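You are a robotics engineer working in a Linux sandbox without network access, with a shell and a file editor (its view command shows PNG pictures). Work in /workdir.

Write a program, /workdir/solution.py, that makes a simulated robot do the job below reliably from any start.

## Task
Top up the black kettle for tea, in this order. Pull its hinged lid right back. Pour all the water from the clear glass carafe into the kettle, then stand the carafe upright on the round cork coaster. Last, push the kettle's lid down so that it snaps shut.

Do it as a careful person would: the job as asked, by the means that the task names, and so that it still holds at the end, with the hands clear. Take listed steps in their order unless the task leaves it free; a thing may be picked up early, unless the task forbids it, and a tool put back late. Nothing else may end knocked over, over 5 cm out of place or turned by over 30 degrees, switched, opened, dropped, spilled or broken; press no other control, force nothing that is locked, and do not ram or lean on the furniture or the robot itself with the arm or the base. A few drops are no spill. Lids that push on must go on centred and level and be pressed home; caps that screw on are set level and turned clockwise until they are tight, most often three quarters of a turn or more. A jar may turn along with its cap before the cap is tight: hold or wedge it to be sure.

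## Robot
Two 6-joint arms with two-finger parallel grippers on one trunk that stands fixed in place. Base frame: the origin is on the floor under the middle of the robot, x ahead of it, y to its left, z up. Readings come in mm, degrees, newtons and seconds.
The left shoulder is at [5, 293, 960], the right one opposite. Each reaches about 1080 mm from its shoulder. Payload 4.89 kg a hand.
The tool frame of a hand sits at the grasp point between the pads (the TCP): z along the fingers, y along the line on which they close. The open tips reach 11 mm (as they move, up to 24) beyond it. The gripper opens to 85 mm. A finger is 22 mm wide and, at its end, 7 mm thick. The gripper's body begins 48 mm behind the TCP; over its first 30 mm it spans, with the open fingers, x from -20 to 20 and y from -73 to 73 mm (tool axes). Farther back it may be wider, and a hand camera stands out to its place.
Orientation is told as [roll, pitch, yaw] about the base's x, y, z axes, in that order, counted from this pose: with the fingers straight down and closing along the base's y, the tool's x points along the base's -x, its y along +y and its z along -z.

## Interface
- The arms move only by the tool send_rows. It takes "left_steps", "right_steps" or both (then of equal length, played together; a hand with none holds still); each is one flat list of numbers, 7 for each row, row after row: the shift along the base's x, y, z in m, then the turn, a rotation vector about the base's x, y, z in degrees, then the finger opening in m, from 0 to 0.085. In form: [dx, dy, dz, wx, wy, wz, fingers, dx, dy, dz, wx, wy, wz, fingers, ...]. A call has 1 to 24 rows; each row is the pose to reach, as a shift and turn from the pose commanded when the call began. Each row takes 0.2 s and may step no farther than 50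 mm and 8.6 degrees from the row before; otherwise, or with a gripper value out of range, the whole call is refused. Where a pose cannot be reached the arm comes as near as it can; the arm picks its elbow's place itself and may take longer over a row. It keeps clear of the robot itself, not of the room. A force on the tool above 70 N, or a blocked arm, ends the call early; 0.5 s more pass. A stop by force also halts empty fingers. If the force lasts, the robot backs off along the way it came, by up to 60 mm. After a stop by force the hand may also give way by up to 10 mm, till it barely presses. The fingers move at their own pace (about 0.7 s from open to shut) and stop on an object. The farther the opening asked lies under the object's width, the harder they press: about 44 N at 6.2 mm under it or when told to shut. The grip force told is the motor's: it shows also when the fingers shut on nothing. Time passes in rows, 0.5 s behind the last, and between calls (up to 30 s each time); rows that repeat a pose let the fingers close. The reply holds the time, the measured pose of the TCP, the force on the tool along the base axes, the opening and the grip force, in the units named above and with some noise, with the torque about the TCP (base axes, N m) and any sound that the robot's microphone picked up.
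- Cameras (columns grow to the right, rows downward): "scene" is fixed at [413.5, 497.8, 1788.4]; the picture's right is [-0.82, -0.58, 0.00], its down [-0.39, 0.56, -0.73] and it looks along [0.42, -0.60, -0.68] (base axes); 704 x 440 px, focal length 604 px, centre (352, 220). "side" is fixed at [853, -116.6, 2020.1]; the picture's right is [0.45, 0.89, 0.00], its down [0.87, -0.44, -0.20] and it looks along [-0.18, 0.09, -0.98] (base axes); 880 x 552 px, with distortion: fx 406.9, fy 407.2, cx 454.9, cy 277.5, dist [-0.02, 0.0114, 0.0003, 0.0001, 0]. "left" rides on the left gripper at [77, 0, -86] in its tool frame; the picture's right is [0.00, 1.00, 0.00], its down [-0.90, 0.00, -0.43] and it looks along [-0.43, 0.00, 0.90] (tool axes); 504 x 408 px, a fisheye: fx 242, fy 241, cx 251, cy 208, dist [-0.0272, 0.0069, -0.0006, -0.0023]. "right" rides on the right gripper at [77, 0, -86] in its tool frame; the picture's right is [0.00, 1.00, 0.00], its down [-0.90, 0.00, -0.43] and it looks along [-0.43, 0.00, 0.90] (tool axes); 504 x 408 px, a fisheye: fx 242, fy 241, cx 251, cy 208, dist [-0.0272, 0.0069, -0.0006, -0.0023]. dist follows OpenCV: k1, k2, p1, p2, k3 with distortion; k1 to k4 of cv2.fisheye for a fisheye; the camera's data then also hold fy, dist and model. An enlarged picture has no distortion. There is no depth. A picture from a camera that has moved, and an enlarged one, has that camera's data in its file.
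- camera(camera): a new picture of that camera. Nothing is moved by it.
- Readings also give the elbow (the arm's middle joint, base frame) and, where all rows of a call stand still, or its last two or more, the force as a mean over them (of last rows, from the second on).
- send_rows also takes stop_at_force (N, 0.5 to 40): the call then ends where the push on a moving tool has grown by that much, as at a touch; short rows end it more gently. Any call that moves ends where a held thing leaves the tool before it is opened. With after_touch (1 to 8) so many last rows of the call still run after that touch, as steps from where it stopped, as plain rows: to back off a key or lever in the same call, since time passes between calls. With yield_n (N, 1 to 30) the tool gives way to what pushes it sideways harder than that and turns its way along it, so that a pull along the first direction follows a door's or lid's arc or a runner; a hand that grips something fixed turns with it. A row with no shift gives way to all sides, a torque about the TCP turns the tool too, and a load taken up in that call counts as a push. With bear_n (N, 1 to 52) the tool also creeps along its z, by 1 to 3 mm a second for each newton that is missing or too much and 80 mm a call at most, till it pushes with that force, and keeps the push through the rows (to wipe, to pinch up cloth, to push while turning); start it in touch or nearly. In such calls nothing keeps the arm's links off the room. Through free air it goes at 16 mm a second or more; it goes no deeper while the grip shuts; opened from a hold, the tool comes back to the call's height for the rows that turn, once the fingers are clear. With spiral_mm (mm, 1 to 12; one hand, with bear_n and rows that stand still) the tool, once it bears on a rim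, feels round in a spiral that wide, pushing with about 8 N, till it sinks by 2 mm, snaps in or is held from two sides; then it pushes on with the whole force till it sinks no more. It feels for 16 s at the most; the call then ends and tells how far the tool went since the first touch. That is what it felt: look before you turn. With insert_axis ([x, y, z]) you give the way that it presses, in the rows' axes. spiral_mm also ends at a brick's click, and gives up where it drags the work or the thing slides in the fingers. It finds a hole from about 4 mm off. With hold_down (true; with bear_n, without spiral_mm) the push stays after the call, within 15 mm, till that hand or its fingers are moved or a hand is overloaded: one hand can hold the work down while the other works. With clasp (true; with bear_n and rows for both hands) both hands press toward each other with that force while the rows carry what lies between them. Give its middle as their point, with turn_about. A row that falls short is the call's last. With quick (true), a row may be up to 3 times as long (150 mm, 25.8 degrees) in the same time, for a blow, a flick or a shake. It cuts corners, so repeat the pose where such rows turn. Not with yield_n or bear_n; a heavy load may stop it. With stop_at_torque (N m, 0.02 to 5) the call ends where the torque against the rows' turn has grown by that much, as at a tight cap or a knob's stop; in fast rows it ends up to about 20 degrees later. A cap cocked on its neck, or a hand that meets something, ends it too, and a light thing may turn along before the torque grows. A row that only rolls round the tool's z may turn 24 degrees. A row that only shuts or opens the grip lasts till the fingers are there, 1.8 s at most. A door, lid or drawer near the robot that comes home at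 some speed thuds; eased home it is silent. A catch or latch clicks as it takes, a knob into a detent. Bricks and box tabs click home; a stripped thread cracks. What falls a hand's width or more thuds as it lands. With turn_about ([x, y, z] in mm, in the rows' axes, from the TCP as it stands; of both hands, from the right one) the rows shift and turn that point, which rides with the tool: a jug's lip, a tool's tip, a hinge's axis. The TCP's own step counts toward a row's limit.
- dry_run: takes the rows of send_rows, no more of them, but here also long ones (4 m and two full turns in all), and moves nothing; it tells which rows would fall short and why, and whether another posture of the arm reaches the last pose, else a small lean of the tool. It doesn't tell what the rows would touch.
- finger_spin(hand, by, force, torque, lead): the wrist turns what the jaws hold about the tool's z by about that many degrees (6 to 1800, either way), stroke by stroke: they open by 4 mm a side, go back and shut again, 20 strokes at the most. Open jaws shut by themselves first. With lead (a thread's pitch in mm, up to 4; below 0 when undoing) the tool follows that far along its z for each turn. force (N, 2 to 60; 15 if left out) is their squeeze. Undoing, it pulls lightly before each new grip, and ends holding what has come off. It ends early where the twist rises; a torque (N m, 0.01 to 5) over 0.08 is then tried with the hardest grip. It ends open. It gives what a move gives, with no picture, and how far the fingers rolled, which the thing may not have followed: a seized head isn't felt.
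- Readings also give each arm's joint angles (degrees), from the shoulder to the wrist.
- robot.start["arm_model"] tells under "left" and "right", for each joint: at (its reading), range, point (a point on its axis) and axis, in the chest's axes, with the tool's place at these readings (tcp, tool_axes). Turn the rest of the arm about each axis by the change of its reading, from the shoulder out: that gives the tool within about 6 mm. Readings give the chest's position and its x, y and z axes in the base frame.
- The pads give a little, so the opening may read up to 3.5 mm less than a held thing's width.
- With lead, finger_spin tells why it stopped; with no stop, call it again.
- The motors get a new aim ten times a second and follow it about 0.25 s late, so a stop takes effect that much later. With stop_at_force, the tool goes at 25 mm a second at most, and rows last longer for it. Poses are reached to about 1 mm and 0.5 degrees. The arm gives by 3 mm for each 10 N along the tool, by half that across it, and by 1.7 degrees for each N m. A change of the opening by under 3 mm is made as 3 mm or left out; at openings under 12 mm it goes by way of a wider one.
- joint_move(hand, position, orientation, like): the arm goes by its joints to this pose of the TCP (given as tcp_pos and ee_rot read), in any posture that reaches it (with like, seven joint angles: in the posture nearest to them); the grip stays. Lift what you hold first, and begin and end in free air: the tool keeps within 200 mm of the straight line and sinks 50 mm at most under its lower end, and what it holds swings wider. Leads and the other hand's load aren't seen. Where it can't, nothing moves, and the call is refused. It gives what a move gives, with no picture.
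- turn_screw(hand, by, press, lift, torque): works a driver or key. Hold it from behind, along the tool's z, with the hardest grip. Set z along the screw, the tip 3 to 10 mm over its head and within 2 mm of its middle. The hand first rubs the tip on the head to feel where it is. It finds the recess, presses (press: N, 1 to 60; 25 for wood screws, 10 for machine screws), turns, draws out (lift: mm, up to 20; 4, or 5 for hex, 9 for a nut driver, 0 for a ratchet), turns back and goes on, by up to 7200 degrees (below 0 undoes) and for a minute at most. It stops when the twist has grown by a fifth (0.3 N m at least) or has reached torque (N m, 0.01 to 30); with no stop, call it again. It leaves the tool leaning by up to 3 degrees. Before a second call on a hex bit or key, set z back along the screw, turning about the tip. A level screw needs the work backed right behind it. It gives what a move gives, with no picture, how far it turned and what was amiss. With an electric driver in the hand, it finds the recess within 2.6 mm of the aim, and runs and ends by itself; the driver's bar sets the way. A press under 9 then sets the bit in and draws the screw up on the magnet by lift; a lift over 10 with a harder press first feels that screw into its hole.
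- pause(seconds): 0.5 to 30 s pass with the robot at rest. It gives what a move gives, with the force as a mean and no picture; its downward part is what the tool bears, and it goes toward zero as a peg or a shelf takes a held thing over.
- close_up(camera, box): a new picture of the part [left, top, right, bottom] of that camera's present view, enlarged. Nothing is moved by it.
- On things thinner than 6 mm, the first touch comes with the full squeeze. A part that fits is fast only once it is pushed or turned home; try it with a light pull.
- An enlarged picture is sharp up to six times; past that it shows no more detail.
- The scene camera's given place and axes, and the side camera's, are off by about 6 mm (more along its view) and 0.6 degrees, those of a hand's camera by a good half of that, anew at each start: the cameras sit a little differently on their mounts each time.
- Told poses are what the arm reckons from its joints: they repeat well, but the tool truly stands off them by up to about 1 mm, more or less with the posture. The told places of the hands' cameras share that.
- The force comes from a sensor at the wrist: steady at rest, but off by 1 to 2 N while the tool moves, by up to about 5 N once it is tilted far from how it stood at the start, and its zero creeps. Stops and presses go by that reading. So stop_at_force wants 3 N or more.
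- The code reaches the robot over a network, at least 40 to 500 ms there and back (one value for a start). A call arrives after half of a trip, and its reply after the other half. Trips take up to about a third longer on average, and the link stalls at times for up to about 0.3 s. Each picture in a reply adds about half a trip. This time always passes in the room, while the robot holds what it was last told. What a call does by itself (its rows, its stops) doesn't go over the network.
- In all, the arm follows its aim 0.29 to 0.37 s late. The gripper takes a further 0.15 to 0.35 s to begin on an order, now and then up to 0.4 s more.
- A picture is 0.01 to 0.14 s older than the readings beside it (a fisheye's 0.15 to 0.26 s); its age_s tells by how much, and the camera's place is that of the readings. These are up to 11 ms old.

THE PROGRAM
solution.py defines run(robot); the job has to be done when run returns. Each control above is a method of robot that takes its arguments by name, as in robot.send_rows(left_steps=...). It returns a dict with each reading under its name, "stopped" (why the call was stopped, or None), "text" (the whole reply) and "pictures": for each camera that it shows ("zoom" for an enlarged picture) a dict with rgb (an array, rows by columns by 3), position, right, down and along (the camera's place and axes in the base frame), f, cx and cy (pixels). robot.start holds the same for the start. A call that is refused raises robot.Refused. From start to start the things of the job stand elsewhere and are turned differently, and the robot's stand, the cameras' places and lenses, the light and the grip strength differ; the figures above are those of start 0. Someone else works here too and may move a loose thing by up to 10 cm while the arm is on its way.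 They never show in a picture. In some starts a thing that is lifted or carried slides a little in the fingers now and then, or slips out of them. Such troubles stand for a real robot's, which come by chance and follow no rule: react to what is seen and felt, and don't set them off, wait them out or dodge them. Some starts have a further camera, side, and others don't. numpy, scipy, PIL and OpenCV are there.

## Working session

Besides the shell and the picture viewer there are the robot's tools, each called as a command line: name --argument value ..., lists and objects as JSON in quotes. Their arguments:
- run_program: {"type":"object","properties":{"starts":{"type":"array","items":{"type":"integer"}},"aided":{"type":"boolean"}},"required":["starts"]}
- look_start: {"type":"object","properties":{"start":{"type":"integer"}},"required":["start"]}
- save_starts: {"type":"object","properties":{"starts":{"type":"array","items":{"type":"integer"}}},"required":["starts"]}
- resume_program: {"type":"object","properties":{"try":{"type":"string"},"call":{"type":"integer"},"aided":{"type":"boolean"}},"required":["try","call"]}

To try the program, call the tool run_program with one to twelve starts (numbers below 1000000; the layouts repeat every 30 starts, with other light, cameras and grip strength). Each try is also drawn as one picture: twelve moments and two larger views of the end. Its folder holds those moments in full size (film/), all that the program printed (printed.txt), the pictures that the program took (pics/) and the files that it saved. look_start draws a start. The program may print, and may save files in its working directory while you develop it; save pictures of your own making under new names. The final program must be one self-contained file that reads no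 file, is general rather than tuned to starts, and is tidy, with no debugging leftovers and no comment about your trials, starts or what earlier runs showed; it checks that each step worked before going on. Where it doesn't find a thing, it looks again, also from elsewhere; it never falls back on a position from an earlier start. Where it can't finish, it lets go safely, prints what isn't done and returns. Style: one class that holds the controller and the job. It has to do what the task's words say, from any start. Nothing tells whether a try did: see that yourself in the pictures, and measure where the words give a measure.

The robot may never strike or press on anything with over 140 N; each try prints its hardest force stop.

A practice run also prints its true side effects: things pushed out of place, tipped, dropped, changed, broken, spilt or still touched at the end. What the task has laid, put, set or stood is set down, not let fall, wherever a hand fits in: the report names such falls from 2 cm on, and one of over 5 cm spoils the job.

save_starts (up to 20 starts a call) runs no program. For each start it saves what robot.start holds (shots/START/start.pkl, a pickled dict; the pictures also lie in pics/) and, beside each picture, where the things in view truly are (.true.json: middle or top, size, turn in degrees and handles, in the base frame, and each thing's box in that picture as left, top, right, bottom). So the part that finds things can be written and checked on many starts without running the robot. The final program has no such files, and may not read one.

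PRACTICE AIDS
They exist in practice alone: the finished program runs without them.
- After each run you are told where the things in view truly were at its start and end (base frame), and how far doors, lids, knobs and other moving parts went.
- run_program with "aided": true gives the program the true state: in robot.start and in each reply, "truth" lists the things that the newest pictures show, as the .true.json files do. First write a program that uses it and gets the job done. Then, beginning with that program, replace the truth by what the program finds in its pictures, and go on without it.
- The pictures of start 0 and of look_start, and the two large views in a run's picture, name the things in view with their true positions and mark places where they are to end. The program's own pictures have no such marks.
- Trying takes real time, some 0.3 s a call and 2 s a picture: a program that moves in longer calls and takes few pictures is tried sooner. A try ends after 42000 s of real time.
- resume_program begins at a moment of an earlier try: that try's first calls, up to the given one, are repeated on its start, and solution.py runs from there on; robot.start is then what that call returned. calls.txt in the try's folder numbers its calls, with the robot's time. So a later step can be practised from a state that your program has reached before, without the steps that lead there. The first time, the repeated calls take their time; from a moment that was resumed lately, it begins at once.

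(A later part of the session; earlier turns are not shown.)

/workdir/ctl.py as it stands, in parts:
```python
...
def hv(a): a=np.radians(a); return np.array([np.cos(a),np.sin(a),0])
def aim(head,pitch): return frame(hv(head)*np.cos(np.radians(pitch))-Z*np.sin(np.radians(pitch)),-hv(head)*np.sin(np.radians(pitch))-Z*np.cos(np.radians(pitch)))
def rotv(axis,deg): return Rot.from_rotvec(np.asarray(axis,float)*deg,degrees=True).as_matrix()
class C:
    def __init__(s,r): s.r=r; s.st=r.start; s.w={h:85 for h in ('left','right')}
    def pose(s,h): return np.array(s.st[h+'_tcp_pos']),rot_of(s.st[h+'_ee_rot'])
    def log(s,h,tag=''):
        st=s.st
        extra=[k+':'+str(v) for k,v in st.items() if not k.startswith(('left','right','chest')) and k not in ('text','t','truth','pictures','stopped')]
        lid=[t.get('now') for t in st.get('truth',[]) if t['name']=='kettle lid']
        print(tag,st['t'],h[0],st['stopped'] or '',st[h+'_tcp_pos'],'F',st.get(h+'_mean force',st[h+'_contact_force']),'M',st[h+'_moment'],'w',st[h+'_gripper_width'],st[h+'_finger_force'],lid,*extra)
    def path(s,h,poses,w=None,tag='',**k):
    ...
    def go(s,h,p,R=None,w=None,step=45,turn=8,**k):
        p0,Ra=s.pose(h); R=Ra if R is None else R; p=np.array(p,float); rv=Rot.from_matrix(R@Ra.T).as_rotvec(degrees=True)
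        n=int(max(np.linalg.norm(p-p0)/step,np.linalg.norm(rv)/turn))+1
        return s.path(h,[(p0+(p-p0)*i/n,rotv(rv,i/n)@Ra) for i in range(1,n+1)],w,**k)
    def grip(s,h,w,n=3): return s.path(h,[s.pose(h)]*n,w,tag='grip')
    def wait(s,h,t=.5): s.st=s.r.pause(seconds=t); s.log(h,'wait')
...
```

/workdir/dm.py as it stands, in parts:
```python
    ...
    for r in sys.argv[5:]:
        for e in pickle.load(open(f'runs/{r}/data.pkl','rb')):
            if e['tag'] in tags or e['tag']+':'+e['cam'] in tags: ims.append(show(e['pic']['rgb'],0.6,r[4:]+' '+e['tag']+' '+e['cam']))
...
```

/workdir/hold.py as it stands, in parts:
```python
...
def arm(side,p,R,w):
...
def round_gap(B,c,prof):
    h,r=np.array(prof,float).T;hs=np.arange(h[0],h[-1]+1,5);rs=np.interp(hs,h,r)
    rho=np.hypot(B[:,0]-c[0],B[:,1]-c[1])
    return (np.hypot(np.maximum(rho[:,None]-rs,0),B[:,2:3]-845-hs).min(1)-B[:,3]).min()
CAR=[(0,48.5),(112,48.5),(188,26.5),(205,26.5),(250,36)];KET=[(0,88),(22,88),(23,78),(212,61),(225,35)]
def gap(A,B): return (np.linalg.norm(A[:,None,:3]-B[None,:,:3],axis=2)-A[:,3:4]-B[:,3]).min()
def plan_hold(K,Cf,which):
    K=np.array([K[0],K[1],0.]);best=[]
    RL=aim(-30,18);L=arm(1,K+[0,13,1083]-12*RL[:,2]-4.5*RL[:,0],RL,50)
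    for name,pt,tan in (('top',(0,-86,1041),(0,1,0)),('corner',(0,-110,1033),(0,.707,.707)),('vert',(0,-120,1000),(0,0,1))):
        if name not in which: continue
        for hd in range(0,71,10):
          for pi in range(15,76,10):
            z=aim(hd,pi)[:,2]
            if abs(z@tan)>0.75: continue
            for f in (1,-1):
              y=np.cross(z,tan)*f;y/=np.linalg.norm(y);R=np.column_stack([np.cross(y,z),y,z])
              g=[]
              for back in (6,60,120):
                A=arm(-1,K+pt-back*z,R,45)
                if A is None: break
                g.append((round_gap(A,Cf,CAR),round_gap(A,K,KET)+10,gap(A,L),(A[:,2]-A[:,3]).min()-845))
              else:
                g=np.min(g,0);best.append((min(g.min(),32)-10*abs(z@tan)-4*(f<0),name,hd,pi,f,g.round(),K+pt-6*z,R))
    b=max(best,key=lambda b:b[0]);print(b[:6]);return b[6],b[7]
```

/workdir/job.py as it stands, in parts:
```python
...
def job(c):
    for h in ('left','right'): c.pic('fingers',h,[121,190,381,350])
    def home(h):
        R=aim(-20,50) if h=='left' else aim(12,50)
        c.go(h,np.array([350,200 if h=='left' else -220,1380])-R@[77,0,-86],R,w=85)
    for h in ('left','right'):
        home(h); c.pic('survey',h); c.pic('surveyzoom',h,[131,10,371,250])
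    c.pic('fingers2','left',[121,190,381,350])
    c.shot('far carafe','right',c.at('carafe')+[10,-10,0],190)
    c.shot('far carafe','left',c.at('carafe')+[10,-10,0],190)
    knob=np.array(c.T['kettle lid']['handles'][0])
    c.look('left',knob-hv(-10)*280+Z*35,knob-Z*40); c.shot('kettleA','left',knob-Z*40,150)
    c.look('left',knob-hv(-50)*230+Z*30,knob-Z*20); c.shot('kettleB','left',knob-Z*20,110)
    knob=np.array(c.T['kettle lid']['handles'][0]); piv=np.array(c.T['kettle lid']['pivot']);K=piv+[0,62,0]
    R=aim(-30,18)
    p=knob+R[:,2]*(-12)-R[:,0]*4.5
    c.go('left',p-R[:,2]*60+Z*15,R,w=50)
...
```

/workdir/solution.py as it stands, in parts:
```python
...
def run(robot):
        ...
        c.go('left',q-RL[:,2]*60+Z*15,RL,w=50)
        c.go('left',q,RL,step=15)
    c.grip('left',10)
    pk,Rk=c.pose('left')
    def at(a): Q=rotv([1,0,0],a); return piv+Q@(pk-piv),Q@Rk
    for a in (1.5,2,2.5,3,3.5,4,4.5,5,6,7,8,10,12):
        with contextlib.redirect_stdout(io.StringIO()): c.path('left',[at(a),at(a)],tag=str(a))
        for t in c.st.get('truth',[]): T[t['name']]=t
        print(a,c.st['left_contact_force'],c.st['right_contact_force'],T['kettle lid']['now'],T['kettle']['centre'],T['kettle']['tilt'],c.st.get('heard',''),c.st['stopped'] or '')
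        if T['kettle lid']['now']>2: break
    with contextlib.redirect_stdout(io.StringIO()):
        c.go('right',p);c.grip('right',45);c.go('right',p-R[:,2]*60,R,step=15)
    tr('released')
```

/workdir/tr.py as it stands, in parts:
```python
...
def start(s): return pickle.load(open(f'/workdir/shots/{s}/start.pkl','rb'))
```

```bash
cd /workdir && cat > job2.py <<'E'
import pickle,builtins
S=np.array([(0,130,110),(30,78,80),(45,55,66),(60,35,54),(75,26,43),(90,25,29),(100,25,23),(110,25,20),(122,25,20)],float)
def pour_pose(K,th):
    r,up=[np.interp(th,S[:,0],S[:,i]) for i in (1,2)]
    d=hv(-48);Rt=rotv(np.cross(Z,d),th)
    lip=np.array([K[0],K[1],1057+up])+r*hv(165)
    R=Rt@aim(42,0)
    return lip+Rt@(-36*d-54*Z)-3*R[:,2],R
def around(K,a,ha,b,hb):
    va,vb=(a-K)[:2],(b-K)[:2]
    aa,ab=[np.degrees(np.arctan2(v[1],v[0]))%360 for v in (va,vb)]
    n=int(np.linalg.norm(a-b)/22)+2;out=[]
    for i in range(1,n+1):
        t=i/n;t=t*t*(3-2*t)*.5+t*.5;an=aa+(ab-aa)*t
        r=max(np.linalg.norm(va)*(1-t)+np.linalg.norm(vb)*t,np.interp(an,[170,240],[160,205]))
        p=K+r*hv(an);p[2]=a[2]+(b[2]-a[2])*t
        out.append((p,aim(ha+(hb-ha)*t,0)))
    return out
def plan_hold(K,Cf,p0,R0_):
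    K=np.array([K[0],K[1],0.]);best=[]
    RL=aim(-30,18);L=arm(1,K+[0,13,1083]-12*RL[:,2]-4.5*RL[:,0],RL,50)
    pt=K+[0,-90,1041];tan=np.array([0,1.,0])
    for hd in range(0,91,15):
      for pi in range(20,81,10):
        z=aim(hd,pi)[:,2]
        if abs(z@tan)>0.6: continue
        for f in (1,-1):
          y=np.cross(z,tan)*f;y/=np.linalg.norm(y);R=np.column_stack([np.cross(y,z),y,z])
          g=[];rv=Rot.from_matrix(R@R0_.T).as_rotvec(degrees=True)
          for p,Q in [(pt-b*z,R) for b in (6,60)]+[(p0+(pt-120*z+40*Z-p0)*t,rotv(rv,t)@R0_) for t in (.25,.5,.75,1)]:
            A=arm(-1,p,Q,45)
            if A is None: break
            g.append((round_gap(A,Cf,CAR),round_gap(A,K,KET)+10,gap(A,L)))
          else:
            g=np.min(g,0);best.append((min(g.min(),40)+min(pi,60)/10-3*(f<0),hd,pi,f,g.round(),pt-6*z,R))
    b=max(best,key=lambda b:b[0]);print('hold',b[1:5]);return b[5],b[6]
class D(C):
    def __init__(s,r):
        super().__init__(r); s.data=[]; s.T={}; s.f=open('log.txt','w'); s.held=False; s.upd(r.start)
        for k,p in r.start['pictures'].items(): s.keep('start',k,p)
    def upd(s,st):
        for t in st.get('truth',[]):
            o=s.T.get(t['name'])
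            if o and t['name'] in ('carafe','coaster','kettle') and not (s.held and t['name']=='carafe') and np.linalg.norm(np.subtract(o['centre'],t['centre']))>6: print('MOVED',s.st['t'],t['name'],o['centre'],t['centre'],t['tilt'],s.st['left_tcp_pos'],s.st['right_tcp_pos'])
            s.T[t['name']]=t
    def log(s,h,tag=''):
        s.upd(s.st);st=s.st
        print(tag,st['t'],h[0],st['stopped'] or '',st[h+'_tcp_pos'],'F',st.get(h+'_mean force',st[h+'_contact_force']),'M',st[h+'_moment'],'w',st[h+'_gripper_width'],st[h+'_finger_force'],s.T['kettle lid'].get('now'),st.get('heard',''),file=s.f,flush=True)
        if st['stopped'] and 'as much as was asked' not in st['stopped']: print('STOP',st['t'],h,st['stopped'][:100])
        if st.get('heard'): print('heard',st['t'],st['heard'])
    def keep(s,tag,cam,p):
        s.data.append(dict(tag=tag,cam=cam,pic=p,truth={k:dict(v) for k,v in s.T.items()},tool={h:s.pose(h) for h in ('left','right')},width={h:s.st[h+'_gripper_width'] for h in ('left','right')}))
    def pic(s,tag,cam,box=None):
        r=s.r.camera(camera=cam) if box is None else s.r.close_up(camera=cam,box=[int(v) for v in box])
        s.upd(r); s.keep(tag,cam,list(r['pictures'].values())[0])
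    def shot(s,tag,cam,P,rad):
        p,R=s.pose(cam);o=p+R@[77,0,-86];v=R.T@(np.array(P)-o)
        x,y,z=v[1],v@[-.903,0,-.43],v@[-.43,0,.903];r=np.hypot(x,y);t=np.arctan2(r,z)
        u,w=251+242*t*x/r,208+242*t*y/r;h=242*np.arctan(rad/np.linalg.norm(v))
        s.pic(tag,cam,[max(0,u-h),max(0,w-h),min(504,u+h),min(408,w+h)])
    def look(s,h,eye,P,w=85,dip=8):
        v=np.array(P,float)-eye
        R=aim(np.degrees(np.arctan2(v[1],v[0])),np.degrees(np.arctan2(-v[2],np.hypot(*v[:2])))+dip)
        s.go(h,np.array(eye)-R@[77,0,-86],R,w=w)
    def at(s,n): return np.array(s.T[n]['centre'])
    def lid(s):
        piv=np.array(s.T['kettle lid']['pivot']);return np.array(s.T['kettle lid']['handles'][0]),piv,piv+[0,62,0]
def run(robot):
    c=D(robot)
    try: job(c)
    finally: pickle.dump(c.data,open('data.pkl','wb'))
def job(c):
    def home(h):
        R=aim(-20,50) if h=='left' else aim(12,50)
        c.go(h,np.array([350,200 if h=='left' else -220,1380])-R@[77,0,-86],R,w=85)
    for h in ('left','right'): home(h)
    for h in ('left','right'):
        c.pic('survey',h); c.pic('fingers',h,[121,220,381,380])
        c.shot('far carafe',h,c.at('carafe')+[10,-10,0],190)
        c.shot('far kettle',h,c.at('kettle')+[10,10,0],190)
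    c.shot('far coaster','right',c.at('coaster'),120)
    knob,piv,K=c.lid()
    c.look('left',knob-hv(-55)*290+Z*35,knob-Z*50); c.shot('kettleB','left',knob-Z*60,170)
    c.look('left',knob-hv(-10)*290+Z*35,knob-Z*50); c.shot('kettleA','left',knob-Z*60,170)
    c.look('left',knob-hv(-35)*300+Z*60,knob-Z*50)
    knob,piv,K=c.lid()
    ph,Rh=plan_hold(K,c.at('carafe'),*c.pose('right'))
    c.go('right',ph-Rh[:,2]*114+Z*40,Rh,w=45);c.go('right',ph-Rh[:,2]*55,Rh)
    c.shot('prehold','left',knob-Z*60,170);c.pic('prehold','right')
    ph=ph+c.lid()[2]-K
    c.go('right',ph,Rh,step=15);c.grip('right',0)
    f0=c.st['right_mean force'][2]
    c.go('right',c.pose('right')[0]-Z*16,step=.7,stop_at_force=36)
    push=c.st['right_contact_force'][2]-f0
    print('held',c.st['right_gripper_width'],'push',push,c.T['kettle']['yaw'])
    knob,piv,K=c.lid()
    R=aim(-30,18)
    p=knob+R[:,2]*(-12)-R[:,0]*4.5
    c.go('left',p-R[:,2]*60+Z*15,R,w=50)
    c.shot('kettleC','left',knob,80)
    c.go('left',p,R,step=15)
    c.grip('left',10)
    pk,Rk=c.pose('left')
    def at(a): Q=rotv([1,0,0],a); return piv+Q@(pk-piv),Q@Rk
    c.path('left',[at(a) for a in np.arange(1,11.1,.5)])
    print('pop',c.T['kettle lid']['now'],c.st['left_contact_force'],c.at('kettle')-K,c.T['kettle']['tilt'])
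    c.go('right',c.pose('right')[0]+Z*push*.25);c.grip('right',45)
    c.go('right',ph-Rh[:,2]*55,Rh,step=15);c.go('right',ph-Rh[:,2]*114+Z*40,Rh);home('right')
    c.path('left',[at(a) for a in (*range(14,80,5),81,82,82.5)])
    print('open',c.T['kettle lid']['now'],c.st['left_contact_force'],c.at('kettle')-K)
    c.grip('left',50)
    p,R=c.pose('left')
    c.go('left',p-R[:,2]*70)
    c.look('left',knob-hv(-35)*300+Z*80,knob-Z*20); c.shot('open','left',knob-Z*40,190)
    if c.T['kettle lid']['now']<75: return
    knob2,piv2,K=c.lid()
    c.look('left',K*[1,1,0]+[-400,20,1300],c.at('carafe'))
    for _ in range(3):
        Cf=c.at('carafe');Cf[2]=1041
        head=np.degrees(np.arctan2(Cf[1]+420,Cf[0]-60))+3
        R=aim(head,0)
        c.look('right',Cf-R[:,2]*300+Z*190,Cf-Z*60); c.shot('carafeA','right',Cf-Z*70,170);c.shot('carafeA','left',Cf-Z*70,170)
        if np.linalg.norm((c.at('carafe')-Cf)[:2])>4: continue
        c.go('right',Cf-R[:,2]*130,R)
        c.go('right',Cf-R[:,2]*65,R,step=25); c.pic('carafeC','right');c.shot('carafeC','left',Cf-Z*70,170)
        if np.linalg.norm((c.at('carafe')-Cf)[:2])<4: break
        c.go('right',Cf-R[:,2]*150,R)
    c.go('right',Cf-R[:,2]*3,R,step=20)
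    c.wait('right');f0=c.st['right_mean force'][2]
    c.grip('right',0); c.held=True
    def where(tag):
        t=c.T['carafe'];p,R=c.pose('right');print(tag,np.round(R.T@(np.array(t['centre'])-p),0),t['tilt'],'w',c.st['right_gripper_width'],'F',round(f0-c.st['right_contact_force'][2],1))
    where('grip')
    c.go('right',c.pose('right')[0]+Z*70,step=10)
    c.wait('right');where('lift')
    c.pic('held0','right');c.shot('held0','left',Cf,170)
    c.look('left',K*[1,1,0]+hv(125)*380+Z*1330,K-Z*40+hv(180)*60)
    c.shot('prekettle','left',K-Z*30,200)
    p0,R0_=pour_pose(K,0)
    c.path('right',around(K,c.pose('right')[0],head,p0,42))
    c.pic('held1','right');where('carried')
    c.shot('prepour','left',K-Z*30+hv(170)*70,230)
    c.path('right',[pour_pose(K,t) for t in np.arange(4,73,4)]);where('72')
    c.shot('pour72','left',K+Z*30,200)
    c.path('right',[pour_pose(K,t) for t in np.arange(73,97,1)]);where('96')
    c.path('right',[pour_pose(K,t) for t in np.arange(97,121,1)]);where('120')
    c.wait('right',2)
    c.path('right',[pour_pose(K,t) for t in np.arange(115,-1,-5)])
    c.wait('right');where('back')
    O=c.at('coaster');O[2]=1047
    h2=np.degrees(np.arctan2(O[1]+420,O[0]-60))+15;R=aim(h2,0)
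    c.path('right',around(K,c.pose('right')[0],42,O-R[:,2]*3+Z*60,h2))
    c.look('left',np.array([min(O[0]-130,K[0]-330),O[1]+330,845+380]),O-Z*130)
    c.shot('hover','left',O-Z*70,210); c.pic('hover','right');where('hover')
    O=c.at('coaster');O[2]=1047
    off=(c.at('carafe')-c.pose('right')[0])*[1,1,0]
    c.go('right',O-off+Z*50,R,step=15)
    c.go('right',O-off+Z*12,R,step=15)
    c.shot('hover2','left',O-Z*90,200)
    c.go('right',O-off-Z*10,R,step=1,stop_at_force=4)
    c.wait('right')
    c.grip('right',85)
    c.go('right',c.pose('right')[0]-R[:,2]*70,step=20)
    c.look('right',O-R[:,2]*300+Z*190,O-Z*60)
    c.shot('stood','left',O-Z*70,200);c.shot('stood','right',O-Z*70,200)
    print('final',c.at('carafe')-c.at('coaster'))
    home('right')
    c.look('left',knob-hv(-10)*300+Z*80,knob-Z*20); c.shot('openA','left',knob-Z*40,190)
    c.look('left',knob-hv(-35)*300+Z*80,knob-Z*20)
    piv=c.lid()[1];knob=piv+[0,75,23];R=aim(-30,18);pk,Rk=knob+R[:,2]*(-12)-R[:,0]*4.5,R
    p,R=at(82)
    c.go('left',p-R[:,2]*70,R,w=50)
    c.shot('openC','left',c.lid()[0],90)
    c.go('left',p,R,step=15)
    c.grip('left',10)
    c.path('left',[at(a) for a in (80,77,74,*range(70,9,-5),7,5,3.5,2.5)])
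    c.grip('left',50)
    p,R=c.pose('left')
    c.go('left',p-R[:,2]*60+Z*15)
    c.shot('ajar','left',knob,80)
    tip=knob+Z*5+hv(-30)*2-R@[11,0,24]
    c.go('left',tip+Z*25-R[:,2]*20,w=0); c.go('left',tip+Z*8)
    for f in (14,10,10):
        c.go('left',c.pose('left')[0]-Z*14,step=.6,stop_at_force=f); print('depth',(c.pose('left')[0]-tip).round(1),c.st['left_contact_force'],c.T['kettle lid']['now'])
        if 'click' in c.st['text']: break
    c.go('left',tip+Z*25)
    c.go('left',p-R[:,2]*60+Z*15,w=50)
    c.shot('shut','left',knob,80)
    home('left')
E
python3 - <<'E'
s=open('/workdir/hold.py').read()
open('/workdir/hold.py','w').write(s[:s.index('def plan_hold')])
E
cat ctl.py hold.py job2.py > solution.py
```

```text
(no output)
```

run_program --starts '[30,35,8,11]' --aided true

```text
start 30: the program ran to its end; ended at 206 s after 99 calls; force stops 0; side effects: none; picture: runs/009_start30/film.png
truly, at the start (base frame, mm): kettle lid middle [951.0, 135.0, 1060.0], turned to -0.0 degrees (shut 0.0, open 82.0); carafe middle [1060.0, -228.0, 970.0], turned 68.0 degrees; kettle middle [950.0, 107.0, 959.0], turned -90.0 degrees; coaster middle [760.0, -207.0, 848.0], turned 62.0 degrees
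truly, at the end (base frame, mm): kettle lid middle [950.0, 134.0, 1060.0], turned to -0.0 degrees (shut 0.0, open 82.0); carafe middle [758.0, -208.0, 976.0], turned 88.0 degrees; kettle middle [950.0, 106.0, 959.0], turned -89.0 degrees; coaster middle [760.0, -207.0, 848.0], turned 62.0 degrees
truly, parts that move: kettle lid turns from 0 (shut) to 82 (open) degrees: -0 at the start, -0 to 82 on the way, -0 at the end; kettle switch turns from 0 (shut) to 14 (open) degrees: 0 at the start, 0 to 0 on the way, 0 at the end; kitchen scale tare button slides from 0 (shut) to 2 (open) mm: -0 at the start, -0 to -0 on the way, -0 at the end; top sink counter drawer slides from 0 (shut) to 485 (open) mm: 0 at the start, 0 to 0 on the way, 0 at the end; tap spout turns from 0 (shut) to 60 (open) degrees: 0 at the start, 0 to 0 on the way, 0 at the end; tap lever turns from 0 (shut) to 40 (open) degrees: 0 at the start, 0 to 0 on the way, 0 at the end
hold (45, 40, 1, array([181.,  52.,  47.]))
held 25.2 push 22.62 -89.0
pop 10.6 [0.3, -0.6, 2.5] [   0.  -31. -101.] 0
open 82.0 [-0.4, 1.6, -0.5] [  -1.  -32. -101.]
grip [71. -0.  3.] 0 w 56.0 F -0.1
lift [72. -0.  4.] 0 w 54.9 F 8.9
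carried [72.  0.  4.] 0 w 54.9 F 8.3
72 [72. -1.  3.] 71 w 55.3 F 8.9
96 [72. -0.  2.] 96 w 55.3 F 7.3
120 [72.  0.  2.] 119 w 55.3 F 4.8
back [71. -0.  1.] 1 w 54.9 F 4.9
hover [71. -0.  2.] 1 w 54.9 F 5.2
final [ -2.  -1. 128.]
depth [-0.5  0.6  0.8] [0.9, -0.6, 14.4] 2.0
heard 198.2 click
depth [-0.3  1.4 -1.4] [-0.9, -0.6, 4.7] -0.0

start 35: the program ran to its end; ended at 207 s after 99 calls; force stops 0; side effects: none; picture: runs/009_start35/film.png
truly, at the start (base frame, mm): kettle lid middle [951.0, 185.0, 1060.0], turned to -0.0 degrees (shut 0.0, open 82.0); carafe middle [1014.0, -46.0, 970.0], turned 174.0 degrees; kettle middle [950.0, 157.0, 959.0], turned -90.0 degrees; coaster middle [761.0, -104.0, 848.0], turned 88.0 degrees
truly, at the end (base frame, mm): kettle lid middle [950.0, 183.0, 1060.0], turned to -0.0 degrees (shut 0.0, open 82.0); carafe middle [761.0, -103.0, 976.0], turned -174.0 degrees; kettle middle [949.0, 155.0, 959.0], turned -90.0 degrees; coaster middle [761.0, -104.0, 848.0], turned 88.0 degrees
truly, parts that move: kettle lid turns from 0 (shut) to 82 (open) degrees: -0 at the start, -0 to 82 on the way, -0 at the end; kettle switch turns from 0 (shut) to 14 (open) degrees: 0 at the start, 0 to 0 on the way, 0 at the end; kitchen scale tare button slides from 0 (shut) to 2 (open) mm: -0 at the start, -0 to -0 on the way, -0 at the end; top sink counter drawer slides from 0 (shut) to 485 (open) mm: 0 at the start, 0 to 0 on the way, 0 at the end
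hold (45, 40, 1, array([61., 52., 47.]))
held 25.2 push 22.580000000000002 -89.0
pop 10.4 [-1.4, 3.6, 2.2] [  -1.  -32. -101.] 0
open 81.9 [2.1, 2.0, 4.0] [  -1.  -33. -101.]
grip [71.  0.  3.] 0 w 56.0 F 0.3
lift [72.  1.  3.] 0 w 55.2 F 8.9
carried [72. -0.  4.] 0 w 55.2 F 8.8
72 [72. -0.  3.] 72 w 55.2 F 8.7
96 [72. -1.  3.] 96 w 55.2 F 7.4
120 [73. -0.  3.] 120 w 55.2 F 5.6
back [72.  0.  3.] 0 w 55.2 F 5.7
hover [72. -1.  3.] 0 w 54.8 F 5.3
final [  0.   1. 128.]
depth [-0.6  0.9  1.2] [-0.8, 4.2, 12.9] 1.9
heard 198.9 click
depth [-0.7  1.6 -1.4] [-1.9, 1.9, 2.7] -0.0

start 8: the program ran to its end; ended at 166 s after 99 calls; force stops 0; side effects: none; picture: runs/009_start8/film.png
truly, at the start (base frame, mm): kettle lid middle [901.0, 135.0, 1060.0], turned to -0.0 degrees (shut 0.0, open 82.0); carafe middle [785.0, -73.0, 970.0], turned -172.0 degrees; kettle middle [900.0, 107.0, 959.0], turned -90.0 degrees; coaster middle [642.0, -160.0, 848.0], turned -100.0 degrees
truly, at the end (base frame, mm): kettle lid middle [902.0, 133.0, 1060.0], turned to -0.0 degrees (shut 0.0, open 82.0); carafe middle [642.0, -162.0, 976.0], turned -159.0 degrees; kettle middle [901.0, 105.0, 959.0], turned -90.0 degrees; coaster middle [642.0, -160.0, 848.0], turned -100.0 degrees
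truly, parts that move: kettle lid turns from 0 (shut) to 82 (open) degrees: -0 at the start, -0 to 82 on the way, -0 at the end; kettle switch turns from 0 (shut) to 14 (open) degrees: 0 at the start, 0 to 0 on the way, 0 at the end; kitchen scale tare button slides from 0 (shut) to 2 (open) mm: -0 at the start, -0 to -0 on the way, -0 at the end; top sink counter drawer slides from 0 (shut) to 485 (open) mm: 0 at the start, 0 to 0 on the way, 0 at the end
hold (45, 60, 1, array([39., 47., 35.]))
held 24.4 push 23.02 -90.0
pop 11.0 [-2.0, 2.3, 0.3] [   1.  -32. -101.] 0
open 81.3 [1.5, 2.6, -0.4] [   1.  -33. -101.]
grip [72. -0.  3.] 0 w 56.0 F -0.2
lift [71. -1.  4.] 0 w 56.0 F 8.7
carried [72. -0.  3.] 0 w 56.0 F 8.3
72 [71. -1.  4.] 71 w 56.0 F 8.6
96 [71. -1.  3.] 97 w 56.0 F 7.0
120 [71.  0.  3.] 120 w 56.0 F 5.6
back [72. -1.  2.] 1 w 56.0 F 5.2
hover [72. -0.  3.] 0 w 55.6 F 4.9
final [  0.  -2. 128.]
depth [0.1 0.6 0.2] [1.4, 4.9, 11.5] 1.9
heard 158.8 click
depth [-0.3  1.6 -2.4] [-2.4, 3.0, 2.6] -0.0

start 11: the program ran to its end; ended at 161 s after 99 calls; force stops 0; side effects: none; picture: runs/009_start11/film.png
truly, at the start (base frame, mm): kettle lid middle [951.0, 135.0, 1060.0], turned to -0.0 degrees (shut 0.0, open 82.0); carafe middle [853.0, -108.0, 970.0], turned 81.0 degrees; kettle middle [950.0, 107.0, 959.0], turned -90.0 degrees; coaster middle [698.0, -175.0, 848.0], turned 11.0 degrees
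truly, at the end (base frame, mm): kettle lid middle [951.0, 133.0, 1060.0], turned to -0.0 degrees (shut 0.0, open 82.0); carafe middle [700.0, -175.0, 976.0], turned 93.0 degrees; kettle middle [951.0, 105.0, 959.0], turned -90.0 degrees; coaster middle [698.0, -175.0, 848.0], turned 11.0 degrees
truly, parts that move: kettle lid turns from 0 (shut) to 82 (open) degrees: -0 at the start, -0 to 82 on the way, -0 at the end; kettle switch turns from 0 (shut) to 14 (open) degrees: 0 at the start, 0 to 0 on the way, 0 at the end; kitchen scale tare button slides from 0 (shut) to 2 (open) mm: -0 at the start, -0 to -0 on the way, -0 at the end; top sink counter drawer slides from 0 (shut) to 485 (open) mm: 0 at the start, 0 to 0 on the way, 0 at the end
hold (45, 50, 1, array([31., 50., 39.]))
held 24.3 push 23.040000000000003 -90.0
pop 11.0 [0.1, -3.3, -1.4] [   0.  -32. -101.] 0
open 81.8 [-1.7, -0.8, 2.6] [   0.  -33. -101.]
grip [71. -0.  3.] 0 w 55.7 F -0.1
lift [72.  0.  4.] 0 w 54.7 F 10.4
carried [73. -0. -1.] 2 w 54.7 F 9.7
72 [72. -0. -9.] 71 w 54.7 F 10.1
96 [73. -0. -9.] 97 w 54.7 F 7.7
120 [ 72.  -1. -10.] 120 w 54.7 F 4.8
back [ 72.   1. -13.] 1 w 54.4 F 5.3
hover [ 73.   0. -14.] 1 w 54.4 F 4.6
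final [  2.   0. 128.]
depth [-0.5  0.9  0.3] [2.6, -1.5, 8.9] 1.1
heard 155.7 click
depth [-0.6  1.5 -1. ] [0.9, -3.2, 1.4] -0.0
```

```bash
cd /workdir && ls runs/009_start11 && cut -c1-210 runs/009_start11/log.txt | sed -n '1,70p'
```

```text
calls.txt
data.pkl
film
film.png
log.txt
pics
printed.txt
solution.py
 2.0 l  [457.6, 160.6, 1363.2] F [1.4, -2.7, -1.3] M [0.19, 0.02, 0.18] w 85.1 0.1 -0.0 
 4.0 r  [461.9, -196.5, 1363.3] F [-0.7, -0.9, -0.6] M [0.14, -0.07, 0.06] w 85.1 0.0 -0.0 
 7.6 l  [846.9, 298.8, 1153.3] F [3.2, -4.0, -2.4] M [-0.13, -0.04, -0.09] w 85.1 0.1 -0.0 
 9.7 l  [771.7, 182.1, 1152.9] F [1.0, -3.1, -0.7] M [0.09, -0.04, 0.37] w 85.1 0.0 -0.0 
 11.3 l  [796.8, 258.9, 1169.6] F [2.1, -3.8, -1.9] M [0.03, -0.1, 0.22] w 85.1 0.1 -0.0 
 14.7 r  [894.2, -6.1, 1173.1] F [-0.8, 0.2, -0.2] M [0.02, -0.07, -0.09] w 45.1 0.0 -0.0 
 16.1 r  [923.2, 19.8, 1087.7] F [-0.4, 0.3, -0.3] M [0.02, 0.0, -0.05] w 45.1 0.1 -0.0 
 17.8 r  [947.2, 45.5, 1045.4] F [-1.2, -0.3, 0.4] M [0.03, -0.07, -0.07] w 45.1 0.0 -0.0 
grip 19.7 r  [947.1, 45.4, 1045.3] F [-1.14, -0.33, 0.56] M [-0.25, 0.37, 0.21] w 24.3 43.8 -0.0 
 25.1 r  [946.7, 45.0, 1045.1] F [0.9, 0.4, 23.6] M [-0.03, 0.09, -0.12] w 24.3 42.8 -0.0 
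 27.4 l  [892.9, 184.1, 1124.1] F [1.9, -4.2, -1.5] M [-0.03, -0.11, 0.35] w 50.4 0.1 -0.0 
 29.4 l  [941.3, 155.1, 1091.3] F [2.3, -4.3, -1.5] M [-0.02, -0.09, 0.33] w 50.4 0.1 -0.0 
grip 31.3 l  [941.0, 155.6, 1091.2] F [1.55, -4.15, -1.36] M [0.05, -0.15, 0.37] w 23.2 43.5 0.0 
 36.3 l  [941.0, 148.2, 1105.9] F [0.1, -3.3, -1.4] M [-0.03, -0.08, 0.39] w 23.2 43.5 11.0 
 37.2 r  [946.7, 45.2, 1045.0] F [-2.7, -1.1, 14.0] M [-0.09, -0.13, -0.13] w 24.3 43.4 11.0 
grip 39.8 r  [946.4, 45.0, 1045.3] F [-0.58, -0.2, -0.23] M [0.07, -0.05, -0.03] w 44.8 0.0 10.9 
 41.3 r  [923.0, 20.4, 1077.9] F [-0.7, 0.2, 0.3] M [-0.03, 0.01, -0.07] w 44.8 0.2 10.8 
 42.7 r  [895.6, -6.5, 1172.5] F [-1.3, 0.2, -0.1] M [0.0, -0.08, -0.12] w 44.8 0.1 10.8 
 46.0 r  [462.2, -195.9, 1363.7] F [-0.7, -0.9, 0.0] M [0.11, -0.02, 0.06] w 84.8 0.1 10.8 
 50.2 l  [940.6, 55.5, 1143.4] F [-1.7, -0.8, 2.6] M [0.21, -0.11, 0.32] w 23.2 43.2 81.8 
grip 53.1 l  [940.3, 54.0, 1143.5] F [-0.42, -1.99, 1.75] M [0.1, 0.16, 0.29] w 49.9 0.2 82.0 
 54.2 l  [882.7, 36.6, 1178.2] F [0.0, -2.1, 0.7] M [0.12, 0.09, 0.24] w 49.9 0.1 82.0 
 57.0 l  [795.2, 257.9, 1194.7] F [2.1, -4.2, -1.7] M [0.04, -0.1, 0.27] w 85.1 0.1 82.0 
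 59.0 l  [636.5, 82.0, 1288.2] F [2.1, -3.1, -2.3] M [0.13, 0.05, 0.05] w 85.1 0.0 82.0 
 60.9 r  [684.4, -184.8, 1219.2] F [-0.9, 0.4, 0.0] M [-0.04, -0.09, -0.09] w 84.8 0.0 82.0 
 63.0 r  [734.9, -161.7, 1041.0] F [-2.5, -1.2, 0.4] M [0.05, 0.15, 0.0] w 84.8 0.1 82.0 
 64.4 r  [793.4, -135.0, 1041.0] F [-2.5, -0.8, 0.8] M [0.02, 0.2, -0.04] w 84.8 0.0 82.0 
 66.1 r  [850.5, -109.1, 1041.0] F [-2.2, -0.9, 0.5] M [0.03, 0.16, -0.01] w 84.8 0.0 82.0 
wait 67.2 r  [850.4, -109.2, 1040.9] F [-2.37, -0.9, 0.48] M [0.02, 0.15, -0.03] w 84.8 0.0 82.0 
grip 69.1 r  [850.4, -109.3, 1041.0] F [-2.3, -0.88, 0.63] M [0.02, 0.06, 0.05] w 55.7 43.5 82.0 
 71.5 r  [850.9, -109.2, 1110.5] F [-2.9, -1.2, -10.0] M [0.07, 0.08, -0.04] w 54.7 41.0 82.0 
wait 72.5 r  [850.9, -109.1, 1110.4] F [-3.06, -1.16, -9.91] M [0.06, 0.08, -0.04] w 54.7 41.5 82.0 
 74.8 l  [783.4, 346.5, 1314.4] F [1.9, -2.5, -2.1] M [0.03, 0.07, -0.11] w 85.1 0.0 82.0 
 78.9 r  [797.5, 195.4, 1113.2] F [-2.9, -0.7, -9.2] M [0.01, 0.13, -0.23] w 54.7 40.4 82.0 
 83.4 r  [879.5, 188.2, 1119.4] F [-3.2, -0.6, -9.6] M [-0.68, -0.68, -0.25] w 54.7 40.0 82.0 
 89.0 r  [890.4, 178.8, 1124.8] F [-3.3, -0.2, -7.2] M [-0.46, -0.44, -0.31] w 54.7 40.0 82.0 
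 94.6 r  [904.2, 162.3, 1134.8] F [-3.3, -0.4, -4.3] M [-0.35, -0.15, -0.29] w 54.7 40.1 82.0 
wait 97.1 r  [904.2, 162.4, 1134.8] F [-3.29, -0.49, -4.24] M [-0.35, -0.16, -0.3] w 54.7 39.3 82.0 
 103.1 r  [798.6, 195.5, 1113.2] F [-3.2, -0.1, -4.5] M [0.02, 0.08, -0.33] w 54.4 38.8 82.0 
wait 104.1 r  [798.6, 195.4, 1113.2] F [-3.17, -0.18, -4.71] M [0.06, 0.07, -0.33] w 54.4 39.6 82.0 
 108.7 r  [694.9, -176.9, 1106.8] F [-3.0, -0.1, -4.5] M [0.05, 0.1, -0.27] w 54.4 39.3 82.0 
 111.2 l  [610.1, 47.8, 1210.6] F [1.8, -2.8, -2.1] M [0.05, 0.09, -0.11] w 85.1 0.0 82.0 
 112.5 r  [709.3, -166.4, 1096.8] F [-3.4, -1.1, -3.9] M [-0.01, 0.17, -0.15] w 54.4 39.8 82.0 
 113.9 r  [708.7, -166.8, 1059.4] F [-3.2, -0.2, -4.4] M [0.03, 0.14, -0.27] w 54.4 39.4 82.0 
 117.3 r stopped in row 14 (right hand): the force on the tool changed by as much as was asked; the commanded pose now lies on the row's line, as far along as the tool got [709.1, -167.2, 1048.8] F [-3.1, -0.2,
wait 118.4 r  [709.1, -167.2, 1048.9] F [-3.11, -0.18, -4.98] M [0.08, 0.04, -0.25] w 54.4 38.8 82.0 
grip 120.3 r  [709.1, -167.2, 1048.9] F [-3.68, -0.22, -0.88] M [0.02, 0.12, -0.36] w 85.1 0.0 82.0 
 121.9 r  [652.0, -208.4, 1049.1] F [-3.5, -0.4, 0.1] M [0.05, 0.12, -0.28] w 85.1 0.0 82.0 
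 123.8 r  [547.9, -283.6, 1224.5] F [-0.8, 0.2, -0.2] M [0.03, -0.03, -0.08] w 85.1 0.0 82.0 
 125.8 r  [462.4, -196.6, 1364.2] F [-1.2, -0.6, -0.7] M [0.1, -0.15, 0.04] w 85.1 0.1 82.0 
 128.1 l  [763.8, 182.9, 1193.6] F [1.3, -3.5, 0.1] M [0.13, 0.07, 0.43] w 85.1 0.2 82.0 
 129.7 l  [795.7, 258.5, 1194.0] F [1.7, -4.1, -2.4] M [-0.02, -0.18, 0.28] w 85.1 0.1 82.0 
 132.5 l  [883.9, 38.2, 1179.6] F [-0.7, -1.9, 1.3] M [0.08, 0.11, 0.23] w 49.9 0.1 82.0 
 134.3 l  [940.6, 55.6, 1143.7] F [-0.4, -2.4, 1.5] M [0.09, 0.13, 0.31] w 49.9 0.0 82.0 
grip 136.3 l  [940.7, 55.7, 1143.4] F [-0.75, -2.4, 1.2] M [0.17, -0.26, 0.27] w 23.2 43.0 82.0 
 141.0 l  [940.7, 153.0, 1095.1] F [-1.1, -6.6, -0.7] M [-0.18, -0.13, 0.4] w 23.2 44.3 3.1 
grip 142.8 l  [941.7, 153.9, 1094.0] F [1.27, -4.58, -1.23] M [0.0, -0.12, 0.36] w 49.9 0.1 2.9 
 143.9 l  [892.5, 181.5, 1129.0] F [1.6, -4.8, -1.9] M [-0.01, -0.22, 0.43] w 49.9 0.1 2.9 
 145.7 l  [918.4, 166.9, 1137.6] F [1.5, -4.3, -1.6] M [-0.01, -0.15, 0.38] w 0.0 35.1 2.9 
 146.6 l  [934.7, 158.2, 1114.5] F [2.1, -4.2, -1.3] M [0.01, -0.08, 0.33] w 0.0 35.6 2.9 
 152.1 l  [934.4, 158.8, 1106.6] F [2.6, -1.5, 8.9] M [-0.07, -0.27, 0.36] w 0.0 34.3 1.1 
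 155.7 l stopped in row 15 (left hand): the force on the tool changed by as much as was asked; the commanded pose now lies on the row's line, as far along as the tool got [934.3, 159.4, 1105.3] F [0.9, -3.2, 1.
 156.6 l  [935.2, 156.0, 1129.6] F [1.7, -4.6, -1.2] M [0.03, -0.08, 0.38] w 0.0 35.0 -0.0 
 157.8 l  [892.8, 182.0, 1129.3] F [1.9, -4.4, -2.0] M [-0.02, -0.19, 0.38] w 49.9 0.1 -0.0 
 160.9 l  [457.2, 161.1, 1364.0] F [1.4, -3.2, -1.0] M [0.25, 0.05, 0.21] w 85.1 0.1 -0.0 
```

View /workdir/runs/009_start11/film.png

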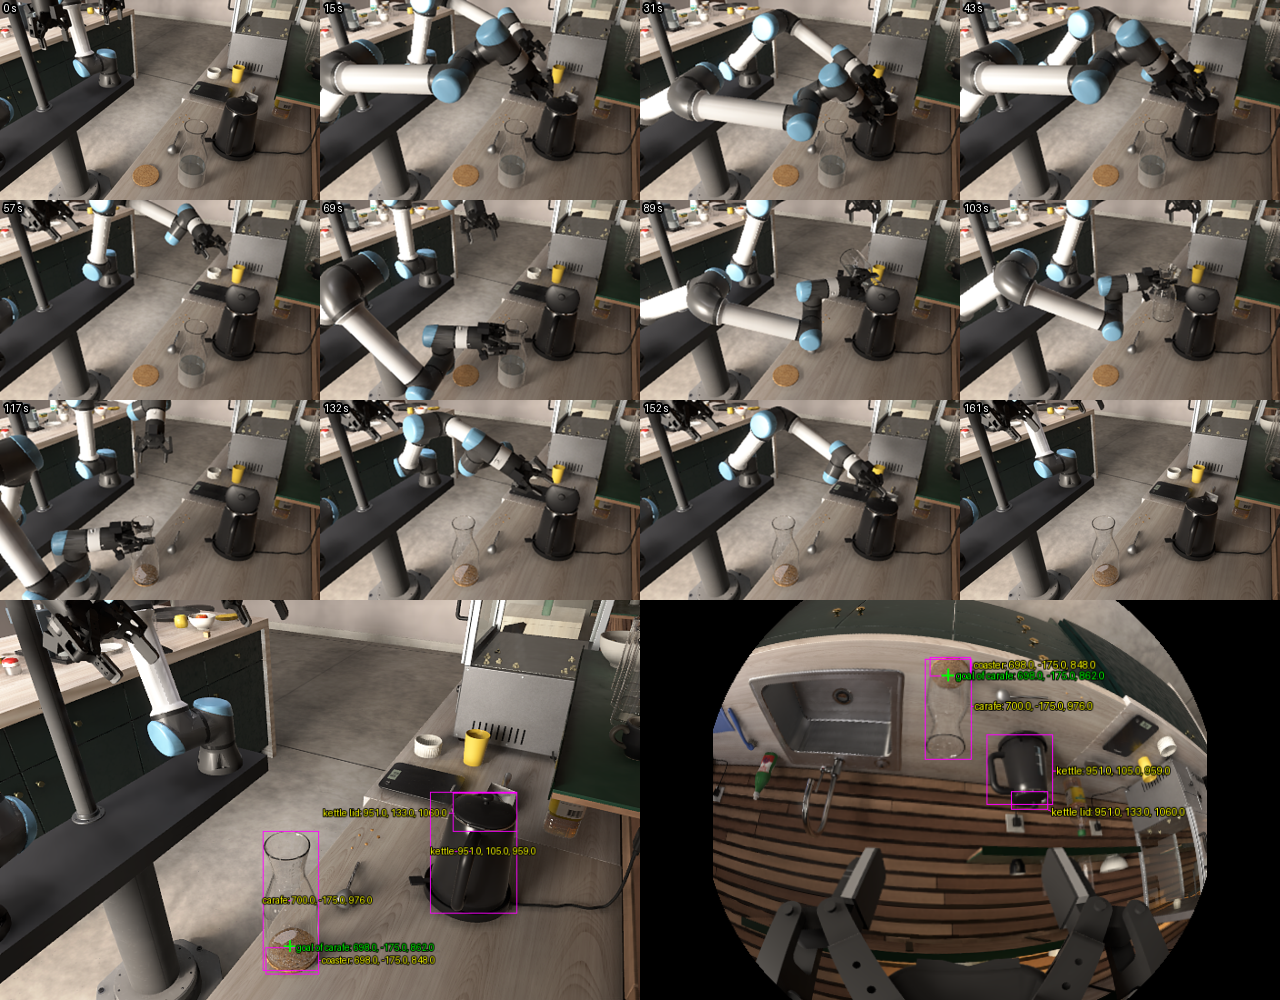

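```bash
cd /workdir && python3 - <<'E'
s=open('job2.py').read()
s=s.replace("-Z*16,step=.7,stop_at_force=36","-Z*21,step=1,stop_at_force=36").replace("+Z*push*.25","+Z*push*.62")
s=s.replace("for f in (14,10,10):","for f in (22,10,10):").replace("-Z*14,step=.6,stop_at_force=f","-Z*(20 if f>20 else 8),step=.9,stop_at_force=f")
s=s.replace("print(tag,np.round(R.T@","print(tag,file=c.f) if 0 else print(tag,np.round(R.T@")
open('job2.py','w').write(s)
E
cat ctl.py hold.py job2.py > solution.py
```

```text
(no output)
```

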